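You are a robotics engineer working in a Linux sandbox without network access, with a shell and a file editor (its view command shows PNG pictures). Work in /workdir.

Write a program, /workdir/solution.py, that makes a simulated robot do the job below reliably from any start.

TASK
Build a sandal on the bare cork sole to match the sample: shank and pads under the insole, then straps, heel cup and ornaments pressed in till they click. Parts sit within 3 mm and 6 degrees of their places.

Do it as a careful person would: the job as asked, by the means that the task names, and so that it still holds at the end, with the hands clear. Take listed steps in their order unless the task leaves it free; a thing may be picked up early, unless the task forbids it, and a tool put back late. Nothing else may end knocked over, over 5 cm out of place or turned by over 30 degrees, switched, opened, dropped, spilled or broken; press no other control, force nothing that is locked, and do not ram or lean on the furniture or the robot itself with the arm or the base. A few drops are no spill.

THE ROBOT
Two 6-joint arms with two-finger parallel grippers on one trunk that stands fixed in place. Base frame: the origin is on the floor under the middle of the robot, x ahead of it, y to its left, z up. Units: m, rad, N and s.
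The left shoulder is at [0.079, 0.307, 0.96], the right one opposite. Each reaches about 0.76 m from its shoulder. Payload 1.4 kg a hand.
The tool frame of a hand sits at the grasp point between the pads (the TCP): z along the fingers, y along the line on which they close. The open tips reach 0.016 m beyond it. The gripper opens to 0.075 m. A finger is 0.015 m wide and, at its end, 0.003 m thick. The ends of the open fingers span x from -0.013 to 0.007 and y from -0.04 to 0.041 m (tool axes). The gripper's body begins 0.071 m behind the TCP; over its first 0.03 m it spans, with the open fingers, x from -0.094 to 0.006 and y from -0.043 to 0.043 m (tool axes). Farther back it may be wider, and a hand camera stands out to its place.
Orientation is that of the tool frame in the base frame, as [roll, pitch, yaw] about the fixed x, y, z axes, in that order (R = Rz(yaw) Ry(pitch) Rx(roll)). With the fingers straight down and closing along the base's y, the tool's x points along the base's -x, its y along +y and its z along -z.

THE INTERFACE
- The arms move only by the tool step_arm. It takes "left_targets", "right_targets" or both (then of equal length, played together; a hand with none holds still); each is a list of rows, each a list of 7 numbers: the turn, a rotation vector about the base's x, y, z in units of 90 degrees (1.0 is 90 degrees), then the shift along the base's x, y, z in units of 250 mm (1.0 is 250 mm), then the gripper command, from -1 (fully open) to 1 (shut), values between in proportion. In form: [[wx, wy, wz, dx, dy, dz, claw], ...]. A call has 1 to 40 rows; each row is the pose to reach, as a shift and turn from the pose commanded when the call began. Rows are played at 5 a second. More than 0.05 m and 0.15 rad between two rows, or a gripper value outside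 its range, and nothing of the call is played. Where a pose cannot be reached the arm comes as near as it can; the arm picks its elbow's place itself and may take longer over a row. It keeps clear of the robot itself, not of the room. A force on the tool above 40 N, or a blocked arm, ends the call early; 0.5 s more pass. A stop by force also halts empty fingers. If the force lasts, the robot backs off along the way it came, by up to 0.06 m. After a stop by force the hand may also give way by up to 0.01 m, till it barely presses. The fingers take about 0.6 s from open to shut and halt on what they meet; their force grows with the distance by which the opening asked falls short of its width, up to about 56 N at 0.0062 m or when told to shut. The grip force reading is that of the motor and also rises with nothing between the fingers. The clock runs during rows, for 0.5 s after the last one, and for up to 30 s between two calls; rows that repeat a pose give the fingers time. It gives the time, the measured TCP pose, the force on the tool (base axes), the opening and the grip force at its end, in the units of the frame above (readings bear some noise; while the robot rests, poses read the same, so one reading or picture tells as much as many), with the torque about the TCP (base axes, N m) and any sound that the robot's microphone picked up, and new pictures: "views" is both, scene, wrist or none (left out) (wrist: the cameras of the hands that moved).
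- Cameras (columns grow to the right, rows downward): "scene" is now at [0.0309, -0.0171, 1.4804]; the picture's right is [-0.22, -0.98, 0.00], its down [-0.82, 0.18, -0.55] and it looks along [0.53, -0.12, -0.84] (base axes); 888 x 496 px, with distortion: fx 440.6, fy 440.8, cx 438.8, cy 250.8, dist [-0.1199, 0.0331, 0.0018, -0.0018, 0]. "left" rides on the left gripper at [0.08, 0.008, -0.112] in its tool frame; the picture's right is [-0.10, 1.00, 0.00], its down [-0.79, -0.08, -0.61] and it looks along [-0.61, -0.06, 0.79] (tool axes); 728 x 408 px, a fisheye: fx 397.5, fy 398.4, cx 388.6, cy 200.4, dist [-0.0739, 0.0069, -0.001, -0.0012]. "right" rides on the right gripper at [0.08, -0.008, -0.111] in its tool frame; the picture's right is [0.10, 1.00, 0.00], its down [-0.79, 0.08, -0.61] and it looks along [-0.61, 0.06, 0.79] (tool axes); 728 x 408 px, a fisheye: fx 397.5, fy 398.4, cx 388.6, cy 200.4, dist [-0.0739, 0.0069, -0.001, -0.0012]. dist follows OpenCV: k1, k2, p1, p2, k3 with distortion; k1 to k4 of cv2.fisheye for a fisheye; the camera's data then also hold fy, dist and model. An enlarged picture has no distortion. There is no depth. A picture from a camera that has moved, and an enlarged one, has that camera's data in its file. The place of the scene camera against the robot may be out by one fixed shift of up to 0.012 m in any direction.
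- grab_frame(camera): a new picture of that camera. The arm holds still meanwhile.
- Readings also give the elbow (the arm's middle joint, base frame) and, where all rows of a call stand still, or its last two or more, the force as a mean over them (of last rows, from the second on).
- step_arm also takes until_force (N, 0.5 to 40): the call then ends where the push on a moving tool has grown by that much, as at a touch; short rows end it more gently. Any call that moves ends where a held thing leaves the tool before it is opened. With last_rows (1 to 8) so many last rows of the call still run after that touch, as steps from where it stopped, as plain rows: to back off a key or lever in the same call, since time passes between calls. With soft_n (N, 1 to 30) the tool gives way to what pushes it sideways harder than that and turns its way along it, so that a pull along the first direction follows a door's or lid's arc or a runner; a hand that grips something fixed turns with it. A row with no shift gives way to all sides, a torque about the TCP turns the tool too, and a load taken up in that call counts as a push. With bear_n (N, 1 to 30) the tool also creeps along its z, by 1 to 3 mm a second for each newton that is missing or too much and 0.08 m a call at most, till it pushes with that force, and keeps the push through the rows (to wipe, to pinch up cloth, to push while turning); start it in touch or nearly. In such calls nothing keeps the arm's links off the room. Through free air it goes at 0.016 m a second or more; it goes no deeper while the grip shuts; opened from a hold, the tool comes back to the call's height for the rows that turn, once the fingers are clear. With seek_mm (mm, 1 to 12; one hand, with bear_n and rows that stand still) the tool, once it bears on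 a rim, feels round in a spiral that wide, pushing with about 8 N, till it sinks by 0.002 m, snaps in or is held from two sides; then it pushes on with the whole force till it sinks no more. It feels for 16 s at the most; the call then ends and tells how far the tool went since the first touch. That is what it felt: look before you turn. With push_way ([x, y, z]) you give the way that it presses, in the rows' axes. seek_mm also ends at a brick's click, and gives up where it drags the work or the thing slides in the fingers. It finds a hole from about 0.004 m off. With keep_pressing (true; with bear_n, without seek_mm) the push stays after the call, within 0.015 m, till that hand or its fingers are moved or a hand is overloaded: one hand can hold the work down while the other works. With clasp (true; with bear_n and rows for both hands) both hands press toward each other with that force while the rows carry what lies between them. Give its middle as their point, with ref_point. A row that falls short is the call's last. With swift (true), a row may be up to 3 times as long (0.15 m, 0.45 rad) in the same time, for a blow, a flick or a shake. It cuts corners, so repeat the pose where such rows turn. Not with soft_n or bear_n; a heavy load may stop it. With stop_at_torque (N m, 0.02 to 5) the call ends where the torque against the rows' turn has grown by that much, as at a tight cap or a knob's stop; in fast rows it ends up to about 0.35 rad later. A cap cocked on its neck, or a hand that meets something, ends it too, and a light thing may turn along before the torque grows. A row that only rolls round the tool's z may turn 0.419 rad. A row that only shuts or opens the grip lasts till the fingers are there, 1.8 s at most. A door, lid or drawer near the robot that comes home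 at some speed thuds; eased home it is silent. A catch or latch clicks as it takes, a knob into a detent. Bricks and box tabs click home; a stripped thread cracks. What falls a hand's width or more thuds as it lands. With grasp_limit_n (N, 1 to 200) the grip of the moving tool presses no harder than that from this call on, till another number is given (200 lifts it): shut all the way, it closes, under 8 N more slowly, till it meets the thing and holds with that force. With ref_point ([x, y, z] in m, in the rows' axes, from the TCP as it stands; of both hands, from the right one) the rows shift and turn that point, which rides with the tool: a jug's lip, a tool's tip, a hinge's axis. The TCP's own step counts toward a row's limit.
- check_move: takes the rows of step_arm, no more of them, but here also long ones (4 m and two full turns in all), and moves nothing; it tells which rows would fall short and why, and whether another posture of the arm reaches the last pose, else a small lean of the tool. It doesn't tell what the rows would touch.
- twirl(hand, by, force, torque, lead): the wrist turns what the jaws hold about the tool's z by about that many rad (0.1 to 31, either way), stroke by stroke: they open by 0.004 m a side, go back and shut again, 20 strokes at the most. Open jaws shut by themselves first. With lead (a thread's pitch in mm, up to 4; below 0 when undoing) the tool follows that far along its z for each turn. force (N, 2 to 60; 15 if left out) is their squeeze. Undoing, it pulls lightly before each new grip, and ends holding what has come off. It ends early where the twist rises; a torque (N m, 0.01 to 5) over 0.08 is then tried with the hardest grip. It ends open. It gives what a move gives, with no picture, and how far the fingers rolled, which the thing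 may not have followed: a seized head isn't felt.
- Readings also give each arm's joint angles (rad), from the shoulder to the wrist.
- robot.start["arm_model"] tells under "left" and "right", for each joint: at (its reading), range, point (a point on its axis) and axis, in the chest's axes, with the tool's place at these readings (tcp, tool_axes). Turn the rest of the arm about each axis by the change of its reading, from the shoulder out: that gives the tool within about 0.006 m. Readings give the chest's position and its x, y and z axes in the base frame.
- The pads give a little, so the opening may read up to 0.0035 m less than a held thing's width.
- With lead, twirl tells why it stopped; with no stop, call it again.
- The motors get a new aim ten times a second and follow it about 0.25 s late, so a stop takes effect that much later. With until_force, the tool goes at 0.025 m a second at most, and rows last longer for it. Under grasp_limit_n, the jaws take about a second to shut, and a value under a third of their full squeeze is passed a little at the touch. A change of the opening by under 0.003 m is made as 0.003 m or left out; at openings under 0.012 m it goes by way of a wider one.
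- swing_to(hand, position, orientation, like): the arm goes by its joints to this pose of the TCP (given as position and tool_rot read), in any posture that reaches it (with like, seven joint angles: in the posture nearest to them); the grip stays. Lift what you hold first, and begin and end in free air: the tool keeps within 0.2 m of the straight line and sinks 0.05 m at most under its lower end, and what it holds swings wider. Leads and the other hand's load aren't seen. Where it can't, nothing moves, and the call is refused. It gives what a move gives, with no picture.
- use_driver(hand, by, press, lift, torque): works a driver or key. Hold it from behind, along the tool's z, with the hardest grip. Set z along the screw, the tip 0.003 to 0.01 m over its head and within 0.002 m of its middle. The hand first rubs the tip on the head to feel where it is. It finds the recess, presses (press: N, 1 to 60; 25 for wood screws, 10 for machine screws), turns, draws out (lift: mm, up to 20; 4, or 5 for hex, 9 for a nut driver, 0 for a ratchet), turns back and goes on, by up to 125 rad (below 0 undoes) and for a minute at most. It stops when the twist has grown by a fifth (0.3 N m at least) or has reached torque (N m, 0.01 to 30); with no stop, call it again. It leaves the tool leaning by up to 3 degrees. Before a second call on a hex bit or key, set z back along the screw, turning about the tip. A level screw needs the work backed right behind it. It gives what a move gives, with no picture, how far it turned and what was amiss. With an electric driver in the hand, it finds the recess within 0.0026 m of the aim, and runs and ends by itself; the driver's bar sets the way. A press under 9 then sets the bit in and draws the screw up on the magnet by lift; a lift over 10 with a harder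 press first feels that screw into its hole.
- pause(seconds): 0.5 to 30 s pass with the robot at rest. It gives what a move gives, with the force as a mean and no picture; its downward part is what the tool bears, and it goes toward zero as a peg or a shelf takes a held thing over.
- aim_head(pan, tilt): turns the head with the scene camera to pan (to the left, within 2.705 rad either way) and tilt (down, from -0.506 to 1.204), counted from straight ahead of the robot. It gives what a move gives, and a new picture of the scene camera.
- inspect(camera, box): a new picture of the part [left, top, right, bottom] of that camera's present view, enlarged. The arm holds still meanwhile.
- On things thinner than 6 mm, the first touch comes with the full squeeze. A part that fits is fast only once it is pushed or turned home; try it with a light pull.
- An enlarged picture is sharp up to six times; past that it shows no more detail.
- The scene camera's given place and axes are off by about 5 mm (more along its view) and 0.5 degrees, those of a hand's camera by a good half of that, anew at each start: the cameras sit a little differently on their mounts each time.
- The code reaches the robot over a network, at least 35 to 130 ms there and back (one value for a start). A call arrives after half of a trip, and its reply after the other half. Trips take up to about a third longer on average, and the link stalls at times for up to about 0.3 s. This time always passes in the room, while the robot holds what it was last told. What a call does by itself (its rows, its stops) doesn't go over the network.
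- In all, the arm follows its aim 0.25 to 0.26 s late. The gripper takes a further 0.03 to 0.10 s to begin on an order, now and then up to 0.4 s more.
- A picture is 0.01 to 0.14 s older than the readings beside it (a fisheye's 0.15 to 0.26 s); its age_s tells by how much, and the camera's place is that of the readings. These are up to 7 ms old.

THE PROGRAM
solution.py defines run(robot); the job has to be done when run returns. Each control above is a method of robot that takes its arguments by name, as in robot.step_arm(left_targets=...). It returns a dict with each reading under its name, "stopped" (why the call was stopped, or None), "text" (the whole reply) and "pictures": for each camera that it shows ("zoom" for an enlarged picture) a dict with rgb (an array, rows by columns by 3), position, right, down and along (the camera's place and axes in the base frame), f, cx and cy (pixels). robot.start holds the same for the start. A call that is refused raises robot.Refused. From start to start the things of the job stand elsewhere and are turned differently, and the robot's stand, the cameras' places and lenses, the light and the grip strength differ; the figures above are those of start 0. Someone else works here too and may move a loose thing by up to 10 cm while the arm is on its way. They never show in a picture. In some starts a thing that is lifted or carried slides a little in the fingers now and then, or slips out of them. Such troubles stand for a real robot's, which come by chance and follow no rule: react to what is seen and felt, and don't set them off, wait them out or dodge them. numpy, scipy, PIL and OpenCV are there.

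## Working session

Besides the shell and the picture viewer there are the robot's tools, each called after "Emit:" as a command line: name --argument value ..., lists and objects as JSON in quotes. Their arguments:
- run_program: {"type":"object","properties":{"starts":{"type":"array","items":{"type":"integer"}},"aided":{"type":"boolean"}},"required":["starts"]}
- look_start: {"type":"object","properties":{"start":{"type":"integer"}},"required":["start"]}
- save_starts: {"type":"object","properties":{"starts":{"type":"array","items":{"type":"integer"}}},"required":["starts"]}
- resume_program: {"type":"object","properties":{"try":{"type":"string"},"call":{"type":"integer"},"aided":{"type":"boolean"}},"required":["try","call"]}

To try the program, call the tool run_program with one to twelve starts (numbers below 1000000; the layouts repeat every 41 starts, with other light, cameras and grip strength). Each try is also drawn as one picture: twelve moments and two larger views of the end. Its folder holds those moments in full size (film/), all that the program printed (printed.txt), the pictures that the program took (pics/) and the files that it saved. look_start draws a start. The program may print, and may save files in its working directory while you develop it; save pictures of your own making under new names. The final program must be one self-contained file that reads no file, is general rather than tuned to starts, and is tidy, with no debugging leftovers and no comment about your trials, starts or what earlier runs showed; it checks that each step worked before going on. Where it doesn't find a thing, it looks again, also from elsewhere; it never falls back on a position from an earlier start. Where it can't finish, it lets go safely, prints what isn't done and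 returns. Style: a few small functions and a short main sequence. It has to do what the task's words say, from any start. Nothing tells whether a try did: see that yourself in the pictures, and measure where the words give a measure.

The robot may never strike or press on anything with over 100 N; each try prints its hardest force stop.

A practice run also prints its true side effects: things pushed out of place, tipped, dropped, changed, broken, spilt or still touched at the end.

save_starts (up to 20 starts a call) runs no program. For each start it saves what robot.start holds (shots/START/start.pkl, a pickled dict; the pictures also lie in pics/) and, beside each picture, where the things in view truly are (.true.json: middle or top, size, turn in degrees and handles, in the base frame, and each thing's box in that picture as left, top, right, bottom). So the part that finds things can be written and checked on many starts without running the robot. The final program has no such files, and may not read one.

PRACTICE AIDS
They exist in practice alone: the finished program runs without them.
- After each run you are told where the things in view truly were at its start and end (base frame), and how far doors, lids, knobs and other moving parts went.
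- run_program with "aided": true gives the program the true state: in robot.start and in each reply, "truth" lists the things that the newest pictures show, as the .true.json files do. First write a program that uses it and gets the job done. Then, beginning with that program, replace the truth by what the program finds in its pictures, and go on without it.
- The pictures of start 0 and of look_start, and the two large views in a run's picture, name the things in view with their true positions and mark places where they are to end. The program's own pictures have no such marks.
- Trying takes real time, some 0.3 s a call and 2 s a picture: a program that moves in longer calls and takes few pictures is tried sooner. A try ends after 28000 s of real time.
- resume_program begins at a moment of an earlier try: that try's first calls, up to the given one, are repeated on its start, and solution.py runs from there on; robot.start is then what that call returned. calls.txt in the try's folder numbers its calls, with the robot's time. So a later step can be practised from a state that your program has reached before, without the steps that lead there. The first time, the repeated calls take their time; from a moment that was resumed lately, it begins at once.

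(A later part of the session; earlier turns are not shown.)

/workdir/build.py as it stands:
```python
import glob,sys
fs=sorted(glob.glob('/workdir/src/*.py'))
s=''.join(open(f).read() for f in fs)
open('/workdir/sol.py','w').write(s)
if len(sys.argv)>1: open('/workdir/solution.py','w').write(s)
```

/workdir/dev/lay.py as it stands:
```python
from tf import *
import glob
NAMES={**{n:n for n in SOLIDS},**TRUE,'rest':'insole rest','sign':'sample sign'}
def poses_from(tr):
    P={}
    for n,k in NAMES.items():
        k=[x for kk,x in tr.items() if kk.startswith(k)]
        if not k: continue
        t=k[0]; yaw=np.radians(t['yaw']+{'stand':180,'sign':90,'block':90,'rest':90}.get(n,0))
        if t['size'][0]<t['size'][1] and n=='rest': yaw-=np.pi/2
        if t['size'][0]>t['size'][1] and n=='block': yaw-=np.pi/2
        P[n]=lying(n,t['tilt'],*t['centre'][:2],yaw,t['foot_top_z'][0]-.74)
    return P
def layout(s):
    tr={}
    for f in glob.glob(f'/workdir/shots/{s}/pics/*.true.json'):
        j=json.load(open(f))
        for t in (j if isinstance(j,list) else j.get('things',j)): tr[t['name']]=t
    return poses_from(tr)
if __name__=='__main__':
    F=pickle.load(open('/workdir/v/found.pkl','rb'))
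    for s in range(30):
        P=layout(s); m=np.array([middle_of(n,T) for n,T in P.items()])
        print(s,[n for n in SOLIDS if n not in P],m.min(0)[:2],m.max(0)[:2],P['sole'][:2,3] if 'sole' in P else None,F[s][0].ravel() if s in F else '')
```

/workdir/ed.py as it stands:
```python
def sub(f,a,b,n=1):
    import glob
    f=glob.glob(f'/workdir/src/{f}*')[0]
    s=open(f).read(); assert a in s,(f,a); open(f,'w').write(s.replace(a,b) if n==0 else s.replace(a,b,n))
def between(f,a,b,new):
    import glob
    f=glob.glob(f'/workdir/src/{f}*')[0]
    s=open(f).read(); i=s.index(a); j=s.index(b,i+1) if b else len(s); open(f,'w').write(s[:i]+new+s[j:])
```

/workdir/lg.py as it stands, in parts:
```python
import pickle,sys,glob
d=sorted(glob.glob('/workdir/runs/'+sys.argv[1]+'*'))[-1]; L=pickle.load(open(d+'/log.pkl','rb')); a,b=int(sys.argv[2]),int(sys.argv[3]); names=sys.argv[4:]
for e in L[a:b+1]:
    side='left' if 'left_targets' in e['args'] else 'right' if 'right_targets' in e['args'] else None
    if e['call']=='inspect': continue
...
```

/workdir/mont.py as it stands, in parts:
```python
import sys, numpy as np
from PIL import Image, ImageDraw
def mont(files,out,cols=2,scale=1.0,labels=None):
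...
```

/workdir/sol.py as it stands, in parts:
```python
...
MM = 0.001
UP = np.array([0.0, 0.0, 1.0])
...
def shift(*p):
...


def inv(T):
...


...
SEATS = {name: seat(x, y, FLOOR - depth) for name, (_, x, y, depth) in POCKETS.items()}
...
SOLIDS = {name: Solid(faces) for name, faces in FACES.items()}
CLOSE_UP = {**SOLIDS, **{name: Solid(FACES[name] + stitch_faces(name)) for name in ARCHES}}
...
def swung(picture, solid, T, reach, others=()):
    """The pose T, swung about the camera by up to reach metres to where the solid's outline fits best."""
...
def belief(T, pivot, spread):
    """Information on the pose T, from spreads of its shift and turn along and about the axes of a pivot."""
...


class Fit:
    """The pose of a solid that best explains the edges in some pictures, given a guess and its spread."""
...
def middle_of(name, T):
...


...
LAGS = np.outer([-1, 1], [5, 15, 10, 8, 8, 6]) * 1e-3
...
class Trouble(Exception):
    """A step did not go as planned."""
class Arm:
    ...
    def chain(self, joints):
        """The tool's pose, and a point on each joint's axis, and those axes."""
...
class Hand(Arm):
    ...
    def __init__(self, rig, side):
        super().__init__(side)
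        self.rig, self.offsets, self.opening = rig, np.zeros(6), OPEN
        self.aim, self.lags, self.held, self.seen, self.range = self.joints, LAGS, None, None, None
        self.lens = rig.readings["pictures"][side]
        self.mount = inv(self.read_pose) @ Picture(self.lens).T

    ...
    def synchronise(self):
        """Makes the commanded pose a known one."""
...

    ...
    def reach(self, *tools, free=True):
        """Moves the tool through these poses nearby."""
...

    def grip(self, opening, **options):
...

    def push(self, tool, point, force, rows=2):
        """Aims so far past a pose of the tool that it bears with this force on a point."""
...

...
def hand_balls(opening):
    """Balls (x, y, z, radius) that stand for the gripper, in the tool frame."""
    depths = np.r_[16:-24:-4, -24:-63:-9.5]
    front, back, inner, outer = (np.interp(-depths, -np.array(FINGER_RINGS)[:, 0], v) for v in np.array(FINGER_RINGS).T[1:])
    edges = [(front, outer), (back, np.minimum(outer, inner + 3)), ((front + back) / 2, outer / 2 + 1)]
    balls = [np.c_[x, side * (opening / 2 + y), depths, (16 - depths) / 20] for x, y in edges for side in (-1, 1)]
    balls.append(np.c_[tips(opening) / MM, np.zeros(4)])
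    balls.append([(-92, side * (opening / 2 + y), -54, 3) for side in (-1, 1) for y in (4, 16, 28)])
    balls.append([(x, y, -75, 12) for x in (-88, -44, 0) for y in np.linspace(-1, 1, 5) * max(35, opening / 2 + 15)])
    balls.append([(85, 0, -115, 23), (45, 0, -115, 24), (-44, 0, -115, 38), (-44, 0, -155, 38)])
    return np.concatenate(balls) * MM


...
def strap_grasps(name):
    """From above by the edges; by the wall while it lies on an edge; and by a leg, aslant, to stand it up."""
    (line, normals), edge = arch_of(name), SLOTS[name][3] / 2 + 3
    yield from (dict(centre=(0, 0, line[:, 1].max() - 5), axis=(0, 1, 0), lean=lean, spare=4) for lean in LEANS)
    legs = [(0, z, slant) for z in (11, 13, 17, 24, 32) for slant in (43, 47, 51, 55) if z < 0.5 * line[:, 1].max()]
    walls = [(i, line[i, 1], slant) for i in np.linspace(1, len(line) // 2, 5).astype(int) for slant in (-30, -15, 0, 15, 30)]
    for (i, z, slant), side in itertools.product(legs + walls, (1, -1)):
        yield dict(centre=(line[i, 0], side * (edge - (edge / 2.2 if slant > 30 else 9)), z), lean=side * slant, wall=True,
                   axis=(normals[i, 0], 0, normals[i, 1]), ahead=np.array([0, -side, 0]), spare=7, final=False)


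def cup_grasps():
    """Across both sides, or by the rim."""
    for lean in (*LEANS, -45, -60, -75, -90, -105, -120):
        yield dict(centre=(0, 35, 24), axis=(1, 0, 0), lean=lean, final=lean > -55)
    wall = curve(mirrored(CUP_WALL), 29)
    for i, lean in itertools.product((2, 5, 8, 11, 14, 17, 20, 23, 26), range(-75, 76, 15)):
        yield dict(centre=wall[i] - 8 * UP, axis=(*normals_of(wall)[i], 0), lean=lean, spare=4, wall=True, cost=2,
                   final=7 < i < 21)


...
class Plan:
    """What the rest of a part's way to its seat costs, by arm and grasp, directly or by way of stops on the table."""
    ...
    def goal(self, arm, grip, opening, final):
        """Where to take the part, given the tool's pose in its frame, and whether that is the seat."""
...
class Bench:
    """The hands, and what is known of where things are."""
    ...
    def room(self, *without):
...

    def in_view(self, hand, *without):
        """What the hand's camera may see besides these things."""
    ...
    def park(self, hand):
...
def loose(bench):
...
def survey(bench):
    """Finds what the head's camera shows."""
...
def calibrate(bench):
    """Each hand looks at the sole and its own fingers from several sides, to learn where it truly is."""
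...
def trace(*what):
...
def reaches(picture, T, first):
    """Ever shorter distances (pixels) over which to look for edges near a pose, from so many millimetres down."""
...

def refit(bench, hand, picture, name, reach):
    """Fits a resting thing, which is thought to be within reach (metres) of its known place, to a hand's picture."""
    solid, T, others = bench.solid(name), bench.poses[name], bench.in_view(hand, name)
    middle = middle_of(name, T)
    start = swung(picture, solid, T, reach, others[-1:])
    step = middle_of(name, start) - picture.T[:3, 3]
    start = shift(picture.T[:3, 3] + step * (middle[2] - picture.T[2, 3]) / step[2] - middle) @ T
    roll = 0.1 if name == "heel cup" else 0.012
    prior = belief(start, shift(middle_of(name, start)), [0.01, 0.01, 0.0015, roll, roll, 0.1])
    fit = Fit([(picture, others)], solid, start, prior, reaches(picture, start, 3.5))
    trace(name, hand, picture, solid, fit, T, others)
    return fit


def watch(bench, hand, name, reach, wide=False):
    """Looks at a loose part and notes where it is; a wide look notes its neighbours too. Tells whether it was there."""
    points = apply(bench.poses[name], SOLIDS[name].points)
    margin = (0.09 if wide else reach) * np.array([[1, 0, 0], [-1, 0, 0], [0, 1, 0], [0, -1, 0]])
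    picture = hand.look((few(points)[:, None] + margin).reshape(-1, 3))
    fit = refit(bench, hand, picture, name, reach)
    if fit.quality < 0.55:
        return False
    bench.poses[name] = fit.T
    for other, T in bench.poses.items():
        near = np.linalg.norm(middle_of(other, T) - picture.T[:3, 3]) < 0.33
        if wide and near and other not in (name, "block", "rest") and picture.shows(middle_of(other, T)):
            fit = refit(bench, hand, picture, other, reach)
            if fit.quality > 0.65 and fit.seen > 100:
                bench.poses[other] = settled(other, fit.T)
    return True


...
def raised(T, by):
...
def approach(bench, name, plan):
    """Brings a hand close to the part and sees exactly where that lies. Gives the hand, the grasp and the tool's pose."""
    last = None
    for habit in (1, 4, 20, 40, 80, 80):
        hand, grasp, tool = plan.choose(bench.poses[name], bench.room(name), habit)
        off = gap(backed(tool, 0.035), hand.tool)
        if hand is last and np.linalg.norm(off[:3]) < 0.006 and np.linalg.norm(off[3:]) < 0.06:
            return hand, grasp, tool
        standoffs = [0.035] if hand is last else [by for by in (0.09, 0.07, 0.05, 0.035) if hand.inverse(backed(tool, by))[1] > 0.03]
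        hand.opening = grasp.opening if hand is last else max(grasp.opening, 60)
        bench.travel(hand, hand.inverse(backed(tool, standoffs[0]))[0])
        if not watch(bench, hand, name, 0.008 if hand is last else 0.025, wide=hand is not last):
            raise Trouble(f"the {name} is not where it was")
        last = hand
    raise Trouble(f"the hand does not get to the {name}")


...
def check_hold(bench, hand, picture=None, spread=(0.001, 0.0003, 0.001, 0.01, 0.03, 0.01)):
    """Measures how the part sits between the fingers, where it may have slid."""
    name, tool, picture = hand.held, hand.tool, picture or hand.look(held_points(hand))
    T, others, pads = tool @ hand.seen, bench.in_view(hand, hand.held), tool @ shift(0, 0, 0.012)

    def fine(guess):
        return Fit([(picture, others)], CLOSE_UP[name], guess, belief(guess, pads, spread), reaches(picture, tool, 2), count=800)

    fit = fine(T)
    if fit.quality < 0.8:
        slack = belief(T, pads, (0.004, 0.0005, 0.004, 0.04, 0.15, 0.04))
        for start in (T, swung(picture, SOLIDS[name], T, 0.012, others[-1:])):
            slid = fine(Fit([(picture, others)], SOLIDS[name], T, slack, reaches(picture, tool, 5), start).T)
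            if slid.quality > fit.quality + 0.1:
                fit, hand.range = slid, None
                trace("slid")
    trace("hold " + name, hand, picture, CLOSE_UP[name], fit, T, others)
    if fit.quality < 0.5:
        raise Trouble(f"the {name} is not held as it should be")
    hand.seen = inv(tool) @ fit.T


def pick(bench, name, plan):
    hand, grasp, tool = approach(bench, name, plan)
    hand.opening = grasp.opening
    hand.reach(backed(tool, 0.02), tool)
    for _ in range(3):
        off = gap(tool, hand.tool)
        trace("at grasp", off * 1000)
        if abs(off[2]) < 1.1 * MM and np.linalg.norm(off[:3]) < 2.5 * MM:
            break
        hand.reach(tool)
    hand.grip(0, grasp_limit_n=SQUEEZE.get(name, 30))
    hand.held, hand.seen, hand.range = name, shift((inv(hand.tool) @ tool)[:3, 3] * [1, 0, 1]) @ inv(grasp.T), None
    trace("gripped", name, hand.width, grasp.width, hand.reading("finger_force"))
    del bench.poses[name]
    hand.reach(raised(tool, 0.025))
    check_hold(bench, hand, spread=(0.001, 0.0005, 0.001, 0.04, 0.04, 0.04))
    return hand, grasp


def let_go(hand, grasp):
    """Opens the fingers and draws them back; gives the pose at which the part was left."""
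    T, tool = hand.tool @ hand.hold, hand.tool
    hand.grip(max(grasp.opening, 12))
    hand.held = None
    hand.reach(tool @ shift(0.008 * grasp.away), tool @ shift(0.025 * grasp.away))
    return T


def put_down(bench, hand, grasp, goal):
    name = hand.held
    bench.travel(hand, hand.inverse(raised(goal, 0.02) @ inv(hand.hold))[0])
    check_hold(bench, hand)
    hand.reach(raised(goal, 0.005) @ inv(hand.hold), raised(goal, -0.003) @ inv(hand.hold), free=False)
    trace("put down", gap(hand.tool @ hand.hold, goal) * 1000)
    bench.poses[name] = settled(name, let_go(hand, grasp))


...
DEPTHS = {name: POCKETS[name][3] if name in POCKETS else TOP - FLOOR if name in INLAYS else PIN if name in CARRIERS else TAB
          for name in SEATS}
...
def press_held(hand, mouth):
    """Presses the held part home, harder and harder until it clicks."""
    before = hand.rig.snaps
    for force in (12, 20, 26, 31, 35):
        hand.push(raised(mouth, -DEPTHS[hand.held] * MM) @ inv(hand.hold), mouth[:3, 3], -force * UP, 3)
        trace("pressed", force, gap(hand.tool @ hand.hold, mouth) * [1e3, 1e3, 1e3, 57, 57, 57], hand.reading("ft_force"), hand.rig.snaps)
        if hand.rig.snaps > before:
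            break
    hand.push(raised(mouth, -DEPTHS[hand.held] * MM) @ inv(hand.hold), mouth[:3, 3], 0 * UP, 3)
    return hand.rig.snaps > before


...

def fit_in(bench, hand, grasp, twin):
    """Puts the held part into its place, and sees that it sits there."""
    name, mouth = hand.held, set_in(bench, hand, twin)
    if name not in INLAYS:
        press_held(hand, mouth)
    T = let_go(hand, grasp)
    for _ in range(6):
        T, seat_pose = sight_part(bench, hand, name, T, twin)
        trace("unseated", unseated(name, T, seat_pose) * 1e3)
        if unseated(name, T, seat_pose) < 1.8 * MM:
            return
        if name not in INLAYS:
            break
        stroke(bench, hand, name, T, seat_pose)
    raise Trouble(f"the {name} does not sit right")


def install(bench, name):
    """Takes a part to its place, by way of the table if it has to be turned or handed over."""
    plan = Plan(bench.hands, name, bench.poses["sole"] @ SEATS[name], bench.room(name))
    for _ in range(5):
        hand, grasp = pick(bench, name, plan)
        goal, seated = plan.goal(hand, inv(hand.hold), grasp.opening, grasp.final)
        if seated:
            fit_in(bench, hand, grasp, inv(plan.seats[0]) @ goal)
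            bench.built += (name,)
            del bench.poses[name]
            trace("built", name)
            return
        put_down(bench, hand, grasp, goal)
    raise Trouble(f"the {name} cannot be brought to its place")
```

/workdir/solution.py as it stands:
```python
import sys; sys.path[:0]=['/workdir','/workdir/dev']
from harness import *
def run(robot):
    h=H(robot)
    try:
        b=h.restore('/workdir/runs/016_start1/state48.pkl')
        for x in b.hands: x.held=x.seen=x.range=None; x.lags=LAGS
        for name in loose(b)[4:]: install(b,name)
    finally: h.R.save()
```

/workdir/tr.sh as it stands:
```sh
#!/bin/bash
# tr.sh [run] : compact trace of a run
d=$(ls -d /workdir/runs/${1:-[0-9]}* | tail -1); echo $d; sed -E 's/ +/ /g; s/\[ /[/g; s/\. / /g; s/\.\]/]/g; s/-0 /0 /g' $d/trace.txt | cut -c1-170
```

```bash
cd /workdir; python3 - <<'E'
from ed import *
sub('60','-54, 3) for side','-54, 2) for side')
between('60','    legs = [(0, z','def cup_grasps','''    legs = [(0, z, slant) for z in (11, 13, 17, 24, 32) for slant in (43, 47, 51, 53) if z < 0.5 * line[:, 1].max()]
    walls = [(i, line[i, 1], slant) for i in np.linspace(1, len(line) // 2, 5).astype(int) for slant in (-30, -15, 0, 15, 30)]
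    for (i, z, slant), side in itertools.product(legs + walls, (1, -1)):
        yield dict(centre=(line[i, 0], side * (edge - (edge / 2 - 3 if slant > 30 else 9)), z), lean=side * slant, wall=True,
                   axis=(normals[i, 0], 0, normals[i, 1]), ahead=np.array([0, -side, 0]), spare=6, final=False)


''')
sub('80','''    T, tool = hand.tool @ hand.hold, hand.tool
    hand.grip(max(grasp.opening, 12))''','''    T, tool = hand.tool @ hand.hold, hand.tool
    hand.push(tool, T[:3, 3], 0 * UP, 1)
    hand.grip(max(grasp.opening, 13))''')
sub('85','''    hand.push(raised(mouth, -DEPTHS[hand.held] * MM) @ inv(hand.hold), mouth[:3, 3], 0 * UP, 3)
    return''','''    hand.push(raised(mouth, -DEPTHS[hand.held] * MM) @ inv(hand.hold), mouth[:3, 3], -2 * UP, 3)
    return''')
E
python3 build.py; (python3 dev/tp.py $(seq 0 14) > v/tp1.txt 2>&1 &  python3 dev/tp.py $(seq 15 29) > v/tp2.txt 2>&1; wait); cat v/tp1.txt v/tp2.txt | awk -F'|' '{print substr($1,1,3),$5,$6,$7}'
```

```text
0 1  toe  r4>4,r51>40,r20>20   wide l47>38,r20>20   inst r2>2,r43>41,r30>30 
1 1  toe  r51>40,r10>10   wide r0>0,r47>38,r10>10   inst r43>41,r20>20 
2 1  toe  r51>40,r10>10   wide r47>38,r10>10   inst r30>54,r20>20 
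3 9  toe  l1>1,l51>40,l10>10   wide l47>38,l10>10   inst r43>41,l10>10 
4 1  toe  r1>1,l51>40,l10>10   wide r47>38,l10>10   inst r30>30,r43>41,l10>10 
5 9  toe  r51>40,r0>0   wide r15>15,r47>38,r10>10   inst r30>54,r10>10 
6 8  toe  r51>40,l10>10   wide l47>37,l10>10   inst l51>33,l10>10 
7 8  toe  l1>1,l51>40,l10>10   wide r47>41,l10>10   inst r47>38,l10>10 
8 8  toe  r0>0,r51>40,r10>10   wide r10>10   inst r43>41,r0>0 
9 8  toe  l1>1,r51>40,r20>20   wide r51>38,r30>30   inst r1>1,l47>38,l20>20 
10   toe  r1>1,r51>40,r0>0   wide r2>2,r47>38,r0>0   inst r47>37,r10>10 
11   toe  r1>1,r51>40,r10>10   wide r15>15,l47>38,r10>10   inst r0>0,r43>41,r10>10 
12   toe  l51>40,l0>0   wide r47>38,r10>10   inst r43>41,r10>10 
13   toe  r3>3,r51>40,r10>10   wide l47>38,r10>10   inst r43>41,l10>10 
14   toe  r3>3,r51>40,r0>0   wide r1>1,r47>38,r10>10   inst r30>54,r10>10 
15   toe  r1>1,r51>40,r0>0   wide l43>44,l0>0   inst r43>41,r20>20 
16   toe  r1>1,r51>40,r0>0   wide r1>1,r47>38,r0>0   inst r30>30,l43>41,l0>0 
17   toe  r51>40,l0>0   wide r1>1,r47>38,l0>0   inst r30>54,l0>0 
18   toe  r1>1,r51>40,r0>0   wide r47>37,r0>0   inst r15>15,l43>41,l10>10 
19   toe  l1>1,l51>40,l0>0   wide r1>1,r47>38,l0>0   inst r47>37,l0>0 
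20   toe  l1>1,r51>40,r20>20   wide r47>38,r30>30   inst r43>41,l30>30 
21   toe  r51>40,r0>0   wide r1>1,l47>38,l0>0   inst r30>55,l0>0 
22   toe  r53>39,r10>10   wide l47>41,r10>10   inst r43>41,r20>20 
23   toe  l51>40,r0>0   wide r47>38,r0>0   inst r43>41,r10>10 
24   toe  r51>38,r10>10   wide r47>37,r10>10   inst r43>41,r20>20 
25   toe  r1>1,r51>40,r0>0   wide r0>0   inst r43>41,r10>10 
26   toe  l51>40,l10>10   wide r2>2,l47>38,l10>10   inst l47>38,l10>10 
27   toe  l1>1,l51>40,l10>10   wide r1>1,l47>38,l10>10   inst r43>41,l10>10 
28   toe  l1>1,l51>40,l10>10   wide r47>38,l10>10   inst r30>54,l0>0 
29   toe  r51>40,r20>20   wide r15>15,l47>38,l30>30   inst r30>54,l20>20 
```

```bash
cd /workdir; cat > src/90_main.py <<'E'


# ---------------------------------------------------------------- the job

def locate(bench, name):
    """Finds a part whose place is not known."""
    for _ in range(2):
        if name not in bench.poses:
            survey(bench)
    if name not in bench.poses:
        raise Trouble(f"the {name} is nowhere to be seen")


def free_hands(bench):
    """Puts down whatever is still held, and leaves both hands open."""
    for hand in bench.hands:
        if hand.held and hand.width > 1:
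            try:
                hand.reach(raised(hand.tool, 0.015))
                check_hold(bench, hand)
                plan = Plan(bench.hands, hand.held, bench.poses["sole"] @ SEATS[hand.held], bench.room())
                put_down(bench, hand, plan.goal(hand, inv(hand.hold), hand.grasp.opening, False)[0])
            except Trouble as trouble:
                print(trouble)
        if hand.held:
            let_go(hand)


def build(bench, name):
    """Installs one part, and starts on it afresh after any mishap."""
    for _ in range(6):
        try:
            locate(bench, name)
            return install(bench, name)
        except Trouble as trouble:
            print(f"{name}: {trouble}")
            trace("TROUBLE", trouble)
            free_hands(bench)
            bench.poses.pop(name, None)
    raise Trouble(f"the {name} could not be fitted")


def run(robot):
    bench = Bench(robot)
    try:
        for hand in bench.hands:
            hand.synchronise()
        locate(bench, "sole")
        calibrate(bench)
        for name in SEATS:
            build(bench, name)
    except (Trouble, robot.Refused) as trouble:
        print(f"Stopped: {trouble}. Not fitted: {', '.join(loose(bench))}.")
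    for hand in bench.hands:
        bench.park(hand)
E
python3 - <<'E'
from ed import *
sub('50','self.aim, self.lags, self.held, self.seen, self.range = self.joints, LAGS, None, None, None','self.aim, self.lags = self.joints, LAGS\n        self.held = self.grasp = self.seen = self.range = None')
sub('80','hand.held, hand.seen, hand.range = name, shift(','hand.held, hand.grasp, hand.range = name, grasp, None\n    hand.seen = shift(')
sub('80','    return hand, grasp\n\n\ndef let_go(hand, grasp):','    return hand\n\n\ndef let_go(hand):')
sub('80','max(grasp.opening, 13))','max(hand.grasp.opening, 13))')
sub('80','hand.reach(tool @ shift(0.008 * grasp.away), tool @ shift(0.025 * grasp.away))','hand.reach(tool @ shift(0.008 * hand.grasp.away), tool @ shift(0.025 * hand.grasp.away))')
sub('80','def put_down(bench, hand, grasp, goal)','def put_down(bench, hand, goal)')
sub('80','let_go(hand, grasp)','let_go(hand)')
sub('85','let_go(hand, grasp)','let_go(hand)')
sub('85','def fit_in(bench, hand, grasp, twin)','def fit_in(bench, hand, twin)')
sub('85','fit_in(bench, hand, grasp, inv','fit_in(bench, hand, inv')
sub('85','put_down(bench, hand, grasp, goal)','put_down(bench, hand, goal)')
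sub('85','hand, grasp = pick(','hand = pick(')
sub('85','inv(hand.hold), grasp.opening, grasp.final)','inv(hand.hold), hand.grasp.opening, hand.grasp.final)')
E
sed -i 's/install(b,name)/build(b,name)/' solution.py; python3 build.py; python3 -c "import sol"
```

```text
(no output)
```

Emit:
resume_program --try "016_start1" --call 48 --aided true

```text
start 1: the program crashed; ended at 132 s after 10 calls; force stops 0; side effects: sd toe is still touched; picture: runs/040_start1/film.png
truly, at the start (base frame, m): cork sole middle [0.469, -0.041, 0.757], turned -180.0 degrees; shoe shank middle [0.551, 0.269, 0.755], turned 153.0 degrees; heel pad middle [0.648, 0.252, 0.744], turned 70.0 degrees; forefoot pad middle [0.463, 0.159, 0.744], turned -9.0 degrees; leather insole middle [0.344, 0.203, 0.756], turned 174.0 degrees; heel cup middle [0.467, -0.251, 0.763], turned 175.0 degrees; toe strap middle [0.341, -0.083, 0.749], turned 13.0 degrees; wide strap middle [0.309, -0.253, 0.757], turned -78.0 degrees; instep strap middle [0.621, -0.466, 0.753], turned -133.0 degrees; small dome stud middle [0.367, -0.228, 0.747], turned -10.0 degrees; sandal buckle middle [0.601, -0.367, 0.762], turned 178.0 degrees; large dome stud middle [0.514, -0.439, 0.747], turned -109.0 degrees; insole rest middle [0.344, 0.204, 0.747], turned -96.0 degrees; vacuum flask middle [0.4, -0.82, 1.086], turned 0.0 degrees; ornament stand middle [0.564, -0.366, 0.749], turned -92.0 degrees; shank block middle [0.551, 0.269, 0.746], turned -117.0 degrees
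truly, at the end (base frame, m): cork sole middle [0.469, -0.041, 0.757], turned -180.0 degrees; shoe shank middle [0.551, 0.269, 0.755], turned 153.0 degrees; heel pad middle [0.648, 0.252, 0.744], turned 70.0 degrees; forefoot pad middle [0.463, 0.159, 0.744], turned -9.0 degrees; leather insole middle [0.344, 0.203, 0.756], turned 174.0 degrees; heel cup middle [0.467, -0.251, 0.763], turned 175.0 degrees; toe strap middle [0.339, -0.075, 0.773], turned 23.0 degrees; wide strap middle [0.309, -0.253, 0.757], turned -78.0 degrees; small dome stud middle [0.367, -0.228, 0.747], turned -10.0 degrees; insole rest middle [0.344, 0.204, 0.747], turned -96.0 degrees; finished sandal middle [0.614, 0.021, 0.795], turned 174.0 degrees; sample sign middle [0.64, -0.255, 0.765], turned -90.0 degrees; ornament stand middle [0.564, -0.366, 0.749], turned -92.0 degrees; shank block middle [0.551, 0.269, 0.746], turned -117.0 degrees
Traceback (most recent call last):
  File "solution.py", line 8, in run
    for name in loose(b)[4:]: build(b,name)
                              ~~~~~^^^^^^^^
  File "/workdir/sol.py", line 1727, in build
    return install(bench, name)
  File "/workdir/sol.py", line 1684, in install
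    hand = pick(bench, name, plan)
  File "/workdir/sol.py", line 1451, in pick
    check_hold(bench, hand, spread=(0.001, 0.0005, 0.001, 0.04, 0.04, 0.04))
    ~~~~~~~~~~^^^^^^^^^^^^^^^^^^^^^^^^^^^^^^^^^^^^^^^^^^^^^^^^^^^^^^^^^^^^^^
  File "/workdir/sol.py", line 1415, in check_hold
    name, tool, picture = hand.held, hand.tool, picture or hand.look(held_points(hand))
                                                                     ~~~~~~~~~~~^^^^^^
  File "/workdir/sol.py", line 1410, in held_points
    return apply(hand.tool @ hand.hold, few(SOLIDS[hand.held].points))
                             ^^^^^^^^^
  File "/workdir/sol.py", line 869, in hold
    ray = middle_of(self.held, self.seen) - self.mount[:3, 3]
          ~~~~~~~~~^^^^^^^^^^^^^^^^^^^^^^
  File "/workdir/sol.py", line 601, in middle_of
    return apply(T, SOLIDS[name].middle[None])[..., 0, :]
           ~~~~~^^^^^^^^^^^^^^^^^^^^^^^^^^^^^^
  File "/workdir/sol.py", line 47, in apply
    return points @ T[..., :3, :3].swapaxes(-1, -2) + T[..., None, :3, 3]
                    ~^^^^^^^^^^^^^
TypeError: tuple indices must be integers or slices, not tuple
```

```bash
cd /workdir; ./tr.sh | grep -vE "^\[[0-9]+\] (sole [rl]|at grasp|aim|hold .* q 0.[789])" | cut -c1-125 | head -120
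```

```text
/workdir/runs/040_start1
[3] toe strap r q 0.99 n 371 [-3.3 7.6 -1.4 0.2 -0.2 -2.8]
[5] toe strap r q 0.72 n 387 [-7.8 4 -0.1 -1.3 0.3 -2.5]
[7] toe strap r q 0.74 n 367 [0.4 -0.7 -0.2 -0.4 0 0.1]
[9] gripped toe strap 3.5999999999999996 6.117004834192272 32.1
```

```bash
cd /workdir; python3 - <<'E'
from ed import *
sub('80','@ inv(grasp.T), None','@ inv(grasp.T)')
E
python3 build.py; ./tr.sh; python3 lg.py 040 1 12 toe | cut -c1-200; python3 mont.py v/m.png 3 0.7 runs/040_start1/f*toe*.jpg
```

```text
/workdir/runs/040_start1
[3] toe strap r q 0.99 n 371 [-3.3 7.6 -1.4 0.2 -0.2 -2.8]
[3] sole r q 0.83 n 206 [-1.4 3 -0.9 0.2 0 0.2]
[5] toe strap r q 0.72 n 387 [-7.8 4 -0.1 -1.3 0.3 -2.5]
[7] toe strap r q 0.74 n 367 [0.4 -0.7 -0.2 -0.4 0 0.1]
[8] at grasp [-0.2 0.8 1 3.6 0.8 0.9]
[9] gripped toe strap 3.5999999999999996 6.117004834192272 32.1
1 step r 20 [0.3662, -0.1465, 0.8252] 0.0596 [-0.6, 0.6, 0.1]  toe:[0.341, -0.083, 0.749] y13 t90
2 step r 4 [0.3655, -0.1493, 0.8252] 0.0596 [-0.4, 0.8, -0.9]  toe:[0.341, -0.083, 0.749] y13 t90
4 step r 11 [0.3212, -0.1113, 0.7838] 0.0176 [-1.2, -0.3, 0.6]  toe:[0.341, -0.083, 0.749] y13 t90
6 step r 6 [0.3158, -0.1061, 0.7836] 0.0176 [-1.3, -0.1, 0.3]  toe:[0.341, -0.083, 0.749] y13 t90
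8 step r 8 [0.2983, -0.0825, 0.7621] 0.0176 [-1.1, -0.3, 0.1]  toe:[0.341, -0.083, 0.749] y13 t90
9 step r 2 [0.2981, -0.0816, 0.7629] 0.0036 [-0.6, -0.7, 1.6]  toe:[0.338, -0.075, 0.75] y24 t89
10 step r 7 [0.2987, -0.0808, 0.7883] 0.0036 [0.7, 0.8, 0.0]  toe:[0.339, -0.075, 0.773] y23 t88
```

View /workdir/v/m.png

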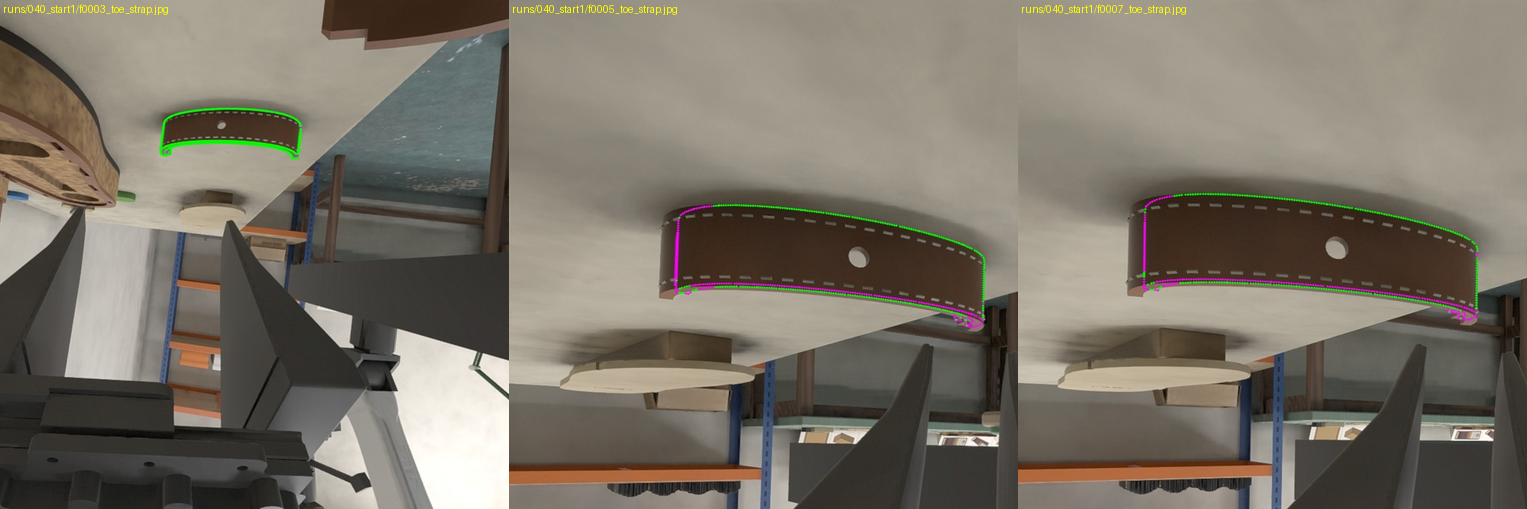

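```bash
cd /workdir; python3 - <<'E'
from ed import *
between('70','def refit','def watch','''def best_fit(fits, enough=0.85):
    """The first of these fits that is good enough, or else the best; a later one has to be clearly better."""
    best = None
    for fit in fits:
        best = fit if best is None or fit.quality > best.quality + 0.05 else best
        if best.quality > enough:
            break
    return best


def refit(bench, hand, picture, name, reach):
    """Fits a resting thing, which is thought to be within reach (metres) of its known place, to a hand's picture."""
    solid, T, others = bench.solid(name), bench.poses[name], bench.in_view(hand, name)
    middle, eye, weights = middle_of(name, T), picture.T[:3, 3], np.array([reach, reach, 0.004]) ** -2
    ray = middle_of(name, swung(picture, solid, T, reach, others[-1:])) - eye
    ray *= (weights * ray) @ (middle - eye) / ((weights * ray) @ ray)
    roll = 0.1 if name == "heel cup" else 0.012
    prior = belief(T, shift(middle), [0.01, 0.01, 0.002, roll, roll, 0.1])
    fit = best_fit(Fit([(picture, others)], solid, T, prior, reaches(picture, T, 3.5), shift(eye + far * ray - middle) @ T)
                   for far in (1, 0.96, 1.04))
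    trace(name, hand, picture, solid, fit, T, others)
    return fit


''')
between('80','    def fine(guess)','    trace("hold','''    def fits():
        slack = belief(T, pads, (0.004, 0.0005, 0.004, 0.04, 0.15, 0.04))
        rough = (Fit([(picture, others)], SOLIDS[name], T, slack, reaches(picture, tool, 5),
                     swung(picture, SOLIDS[name], T, reach, others[-1:])).T for reach in (0.002, 0.012))
        for guess in itertools.chain([T], rough):
            yield Fit([(picture, others)], CLOSE_UP[name], guess, belief(guess, pads, spread), reaches(picture, tool, 2), count=800)

    fit = best_fit(fits(), 0.75)
''')
sub('80','''    hand.seen = inv(tool) @ fit.T
''','''    if np.linalg.norm(middle_of(name, fit.T) - middle_of(name, T)) > 1.5 * MM:
        hand.range = None
    hand.seen = inv(tool) @ fit.T
''')
E
python3 build.py
```

```text
(no output)
```

Emit:
resume_program --try "016_start1" --call 48 --aided true

```text
start 1: the program crashed; ended at 901 s after 508 calls; force stops 0; side effects: none; picture: runs/041_start1/film.png
truly, at the start (base frame, m): cork sole middle [0.469, -0.041, 0.757], turned -180.0 degrees; shoe shank middle [0.551, 0.269, 0.755], turned 153.0 degrees; heel pad middle [0.648, 0.252, 0.744], turned 70.0 degrees; forefoot pad middle [0.463, 0.159, 0.744], turned -9.0 degrees; leather insole middle [0.344, 0.203, 0.756], turned 174.0 degrees; heel cup middle [0.467, -0.251, 0.763], turned 175.0 degrees; toe strap middle [0.341, -0.083, 0.749], turned 13.0 degrees; wide strap middle [0.309, -0.253, 0.757], turned -78.0 degrees; instep strap middle [0.621, -0.466, 0.753], turned -133.0 degrees; small dome stud middle [0.367, -0.228, 0.747], turned -10.0 degrees; sandal buckle middle [0.601, -0.367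, 0.762], turned 178.0 degrees; large dome stud middle [0.514, -0.439, 0.747], turned -109.0 degrees; insole rest middle [0.344, 0.204, 0.747], turned -96.0 degrees; vacuum flask middle [0.4, -0.82, 1.086], turned 0.0 degrees; ornament stand middle [0.564, -0.366, 0.749], turned -92.0 degrees; shank block middle [0.551, 0.269, 0.746], turned -117.0 degrees
truly, at the end (base frame, m): cork sole middle [0.47, -0.04, 0.757], turned -179.0 degrees; shoe shank middle [0.551, 0.269, 0.755], turned 153.0 degrees; heel pad middle [0.648, 0.252, 0.744], turned 70.0 degrees; forefoot pad middle [0.463, 0.159, 0.744], turned -9.0 degrees; leather insole middle [0.344, 0.203, 0.756], turned 174.0 degrees; heel cup middle [0.47, 0.059, 0.795], turned -179.0 degrees; toe strap middle [0.469, -0.114, 0.782], turned 1.0 degrees; wide strap middle [0.472, -0.07, 0.791], turned -179.0 degrees; instep strap middle [0.472, -0.018, 0.802], turned -180.0 degrees; small dome stud middle [0.468, -0.114, 0.803], turned 132.0 degrees; sandal buckle middle [0.478, -0.07, 0.821], turned -180.0 degrees; large dome stud middle [0.514, -0.439, 0.747], turned -109.0 degrees
heel cup: the sole is not where it was
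heel cup: the heel cup is not where it was
buckle: the buckle does not go in
there is no place for the buckle
buckle: the buckle is nowhere to be seen
buckle: the buckle is nowhere to be seen
buckle: the buckle is nowhere to be seen
buckle: the buckle is nowhere to be seen
buckle: the buckle is nowhere to be seen
Traceback (most recent call last):
  File "solution.py", line 8, in run
    for name in loose(b)[4:]: build(b,name)
                              ~~~~~^^^^^^^^
  File "/workdir/sol.py", line 1742, in build
    raise Trouble(f"the {name} could not be fitted")
sol.Trouble: the buckle could not be fitted
```

```bash
cd /workdir; ./tr.sh | grep -vE "^\[[0-9]+\] (sole [rl]|at grasp|aim|hold .* q 0.[789]|[a-z ]* [lr] q (0.[89]|1))" | cut -c1-125 | head -120
```

```text
/workdir/runs/041_start1
[8] gripped toe strap 3.5999999999999996 5.585688252427605 30.7
[13] put down [2.4 -0.5 2 -6.3 -2.4 4.3]
[24] gripped toe strap 17.6 17.9000009999801 30.1
[33] landed [-0.9 -0.7 -2.3 -0.4 0.3 0 ]
[35] down [-0.8 -0.3 -7.3 -0.3 0.2 0.3] TRUE [-0.6 0.2 -7.7] yaw 0.0 tilt 1
[36] pressed 12 [-0.9 -0.6 -9.3 -0.4 0.3 0.3] [0.8, 0.1, 9.3] 0 TRUE [-0.6 0.2 -8.7] yaw 0.0 tilt 0
[37] pressed 20 [-1.2 -0.7 -11.1 -0.4 0.3 0.2] [1.4, 0.0, 20.3] 0 TRUE [-0.6 0.2 -8.7] yaw 0.0 tilt 0
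[38] pressed 26 [-2.7 -1.1 -13.8 -0.4 0.4 0.3] [0.6, 0.4, 24.1] 1 TRUE [-0.6 0.2 -9.7] yaw 0.0 tilt 0
[43] unseated 0.5073128176281151
[43] BUILT toe strap TRUE [-0.6 0.2 -0.2] yaw 0.0 tilt 0
[43] CHECKPOINT toe strap t 184.1 wall 51
[45] small stud r q 0.79 n 375 [-9.5 3.2 -0.7 0 0 -0.2]
[47] wide strap r q 0.73 n 445 [-0.8 -0.8 1.1 -0.4 0.3 -0.6]
[50] gripped wide strap 2.5999999999999996 3.99044590477407 31.0
[55] put down [0.6 -0.1 0.1 -4.4 -5 0.2]
[60] large stud r q 0.50 n 339 [-14.6 -0.3 -1.3 0 0 -0.1]
[65] gripped wide strap 2.8 4.543623659789581 30.6
[70] put down [-0.2 2.1 0.1 9.6 3.7 -1.5]
[80] gripped wide strap 33.599999999999994 33.900001999962086 29.5
[87] landed [-0.1 -0.9 -3.5 -0.1 0.4 0.1]
[89] down [-0.7 -0.1 -7.5 -0.1 0.4 0 ] TRUE [-0.6 0.1 -7.6] yaw 0.0 tilt 0
[90] pressed 12 [-1.4 -0.2 -9.5 -0.2 0.5 0 ] [-0.2, -0.5, 12.5] 1 TRUE [-0.6 0.1 -8.6] yaw 0.0 tilt 0
[91] pressed 20 [-1.8 -0.3 -11.2 -0.1 0.4 0 ] [0.9, 0.5, 18.5] 1 TRUE [-0.6 0.1 -8.6] yaw 0.0 tilt 0
[92] pressed 26 [-2.7 -1.7 -14.4 -0.2 0.5 0 ] [0.6, 0.5, 24.4] 2 TRUE [-0.6 0.1 -9.6] yaw 0.0 tilt 0
[97] home 0.7762767710049423
[97] part wide strap r q 0.78 n 353 [-0.4 0.1 1 0 0.3 0 ]
[97] unseated 0.4899265339409233
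[97] BUILT wide strap TRUE [-0.6 0.1 -0.1] yaw 0.0 tilt 0
[97] CHECKPOINT wide strap t 276.6 wall 123
[99] buckle r q 0.68 n 285 [-9 -4 -1.7 -1 0.9 -1.6]
[103] gripped instep strap 2.5999999999999996 3.6159243517758233 30.8
[105] hold instep strap r q 0.65 n 591 [0.2 -0.6 1.1 1 -1.2 -0.4]
[108] hold instep strap r q 0.63 n 591 [-0.1 -0.2 0.1 0 0 -0.2]
[109] put down [1.7 -0.5 -0.5 -1.3 -3.9 -1.1]
[115] large stud r q 0.52 n 380 [-11.4 -1.9 -0.3 0 0 -0.1]
[120] gripped instep strap 25.6 25.900001999970105 30.4
[124] hold instep strap r q 0.65 n 583 [-0.1 0 0.3 0 0 0 ]
[126] hold instep strap r q 0.66 n 587 [0 0 0.1 0 0 0 ]
[128] hold instep strap r q 0.63 n 589 [-0.3 0.1 -0.5 0 0.2 0.1]
[130] hold instep strap r q 0.66 n 588 [-0.9 0 -0.5 0 1 0.1]
[132] hold instep strap r q 0.63 n 585 [1.2 0 0.9 0 -1.2 -0.1]
[134] hold instep strap r q 0.61 n 590 [-0.3 -0.1 -0.2 -0.1 0.2 -0.1]
[136] hold instep strap r q 0.64 n 587 [-0.1 0.1 -0.3 0 0.1 0.2]
[137] landed [-0.3 0.1 -3.5 0 0.3 0.2]
[139] down [-0.8 -0.3 -6.8 0 0.4 0.1] TRUE [0 -1.1 -6.7] yaw 0.0 tilt 1
[140] pressed 12 [-1.6 -0.3 -10.1 0 0.5 0.1] [1.0, 0.3, 12.9] 2 TRUE [1 -1.1 -8.7] yaw 0.0 tilt 1
[141] pressed 20 [-4.6 -0.7 -13.1 -0.2 1 0.2] [0.1, -0.4, 18.9] 3 TRUE [0 -0.1 -9.7] yaw 0.0 tilt 0
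[146] home 0.6807718348002708
[146] part instep strap r q 0.68 n 317 [-0.6 -0.1 1.2 0 -0.4 -0.2]
[146] unseated 0.4712827468113271
[146] BUILT instep strap TRUE [0 -0.1 -0.2] yaw 0.0 tilt 0
[146] CHECKPOINT instep strap t 363.2 wall 198
[150] heel cup r q 0.70 n 459 [-0.9 0.1 0.6 0.4 0.8 -0.4]
[152] gripped heel cup 67.0 67.45999999993253 17.1
[157] put down [0.7 0.1 -0.9 -3.6 -4.4 3 ]
[163] small stud r q 0.06 n 235 [-0.6 18.9 0.3 0 0 0 ]
[163] large stud r q 0.56 n 385 [-14.2 0.2 -0.2 0 -0.1 -0.1]
[165] heel cup r q 0.69 n 461 [-0.4 -0.4 0 0.1 -0.1 -0.1]
[167] gripped heel cup 67.0 67.0634123436502 16.2
[171] hold heel cup r q 0.62 n 648 [0.1 0.9 -0.1 0 0.1 0 ]
[171] TROUBLE the sole is not where it was
[173] hold heel cup r q 0.57 n 486 [0 -1 -0.1 -0.2 -0.1 -0.1]
[175] hold heel cup r q 0.62 n 734 [-0.1 0.2 0.2 0.3 0 0.1]
[176] put down [2.9 -0.1 2.5 6.5 -6.6 -2.1]
[194] heel cup l q 0.03 n 334 [6.5 -18.6 1.4 2.6 -1.6 0.9]
[194] TROUBLE the heel cup is not where it was
[213] gripped heel cup 66.8 66.79814359951556 16.7
[217] hold heel cup l q 0.58 n 518 [0.1 0.1 0.3 -0.1 0 0.1]
[219] hold heel cup l q 0.50 n 519 [0 0.3 0.6 -0.2 0.1 -0.2]
[220] landed [-1.3 1.3 -3.8 0.1 0.6 -0.2]
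[222] down [-0.1 1.4 -4.2 0.1 0.5 -0.2] TRUE [-0.8 -1.1 -7.6] yaw 0.0 tilt 1
[223] pressed 12 [-1.3 -0.2 -7.7 -0.3 0.6 0 ] [0.9, 0.4, 12.0] 3 TRUE [-0.8 -2.1 -7.6] yaw 0.0 tilt 4
[224] pressed 20 [-2.7 -2.6 -11.5 -1.6 1.4 0.1] [0.2, 0.9, 18.9] 3 TRUE [-0.8 -4.1 -7.6] yaw 0.0 tilt 7
[225] pressed 26 [-3.6 -3.2 -19 -2.1 1.9 0.3] [-1.3, 3.4, 21.3] 3 TRUE [-0.8 -4.1 -7.6] yaw 0.0 tilt 9
[226] pressed 31 [-5 -2.6 -21.2 -2.1 2.1 0.3] [-2.1, 4.1, 26.8] 3 TRUE [-0.8 -4.1 -8.6] yaw 0.0 tilt 9
[227] pressed 35 [-7.6 -1.2 -26.6 -1.8 2.7 0.3] [-0.3, 3.4, 29.4] 3 TRUE [-0.8 -4.1 -8.6] yaw 0.0 tilt 9
[232] home 0.7292659675881792
[232] part heel cup l q 0.73 n 320 [-0.6 0.6 1.3 0 0.5 -0.2]
[232] unseated 0.9177710231306364
[232] BUILT heel cup TRUE [-0.8 -0.1 1.9] yaw 0.0 tilt 0
[232] CHECKPOINT heel cup t 507.8 wall 318
[240] gripped small stud 12.6 14.00000013051193 30.4
[248] touch [-1.3 -1.4 0 2.8 1.3 0.1] stretch [0.6 0 -0.9] TRUE [-9.6 -1.8 0 ] yaw -47.0 tilt 1
[253] landed [0.9 -1.1 -1.1 0.6 0.5 -0.4]
[255] down [-0.1 0.2 -2.9 0.7 0.5 -0.3] TRUE [-0.6 -0.8 -3 ] yaw -48.0 tilt 4
[256] pressed 12 [-1 1.9 -5 1 0.5 -0.1] [1.8, 0.1, 12.2] 3 TRUE [-0.6 0.2 -3 ] yaw -48.0 tilt 4
[257] pressed 20 [-2 2.4 -6.7 1 0.7 0 ] [-0.3, -1.3, 18.3] 3 TRUE [-0.6 0.2 -4 ] yaw -48.0 tilt 4
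[258] pressed 26 [-2.4 2.1 -7.9 1.1 0.8 -0.2] [-1.1, -1.9, 23.0] 3 TRUE [-0.6 0.2 -4 ] yaw -48.0 tilt 4
[259] pressed 31 [-4.9 1.2 -11.6 0.9 1.4 -0.2] [-0.3, -0.5, 28.7] 3 TRUE [-0.6 0.2 -4 ] yaw -48.0 tilt 4
[260] pressed 35 [-6.3 1 -14.8 0.8 1.8 -0.2] [-0.5, -1.7, 29.8] 3 TRUE [-0.6 0.2 -4 ] yaw -48.0 tilt 4
[265] unseated 0.7918533374494409
[265] BUILT small stud TRUE [-0.9 -0.8 1.2] yaw -49.0 tilt 0
[265] CHECKPOINT small stud t 567.7 wall 374
[268] buckle r q 0.74 n 349 [-8.5 -3.5 -2.6 -0.1 1.1 -1.5]
[270] buckle r q 0.68 n 372 [-2 0.8 1.4 -0.2 -0.2 -0.2]
[273] gripped buckle 27.2 28.17996191964488 28.0
[275] hold buckle r q 0.66 n 622 [0.8 0.1 1.8 1.4 -0.6 0.2]
[277] carrier r q 0.71 n 271 [-0.3 0.1 0.8 0.1 0.2 0.1]
[280] carrier r q 0.67 n 270 [-0.4 0 0.9 0 0.3 0 ]
[280] touch [-5 -0.9 0 -0.3 1.3 0.1] stretch [1.6 -0.1 -2.6] TRUE [-11.1 -0.9 -0.8] yaw -1.0 tilt 1
[282] carrier r q 0.73 n 273 [-0.1 0.1 0.5 0 0.1 0.1]
[284] carrier r q 0.72 n 281 [-0.1 0 0.5 0 0 0 ]
[285] landed [0.3 0.2 -0.6 -0.5 0.2 0.1]
[287] carrier r q 0.70 n 273 [-0.3 0.1 0.7 0 0.2 0 ]
[287] down [-0.3 0.1 -1.1 -0.4 0.4 0.1] TRUE [0.9 0.1 -0.8] yaw -1.0 tilt 1
[290] carrier r q 0.73 n 285 [-0.1 0 0.4 0 0.1 0 ]
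[292] carrier r q 0.75 n 287 [-0.2 0 0.6 0 0.2 0 ]
[294] carrier r q 0.70 n 287 [-0.1 0 0.5 0 0.1 0 ]
[296] carrier r q 0.72 n 284 [-0.2 0 0.5 0.1 0.1 0 ]
[297] landed [0.4 -0.7 -0.8 -0.6 0.2 0 ]
[299] carrier r q 0.73 n 273 [-0.3 0.1 0.8 0.1 0.2 0.1]
[299] down [0.2 -0.1 -0.9 -0.6 0.3 0 ] TRUE [1.9 0.1 -0.8] yaw -1.0 tilt 1
[302] carrier r q 0.71 n 273 [-0.2 0.1 0.6 0 0.2 0.1]
[304] carrier r q 0.73 n 276 [-0.2 0.1 0.6 0.1 0.2 0.1]
[305] landed [0.6 1 -0.5 -0.3 0.3 -0.3]
[307] carrier r q 0.69 n 277 [-0.2 0 0.7 0 0.2 0 ]
[307] down [0.6 0.7 -0.9 -0.1 0.1 -0.1] TRUE [1.9 0.1 -0.8] yaw -1.0 tilt 1
[310] carrier r q 0.71 n 277 [-0.1 0.1 0.5 0.1 0.2 0.1]
[312] carrier r q 0.73 n 278 [-0.1 0.1 0.4 0.1 0.1 0 ]
```

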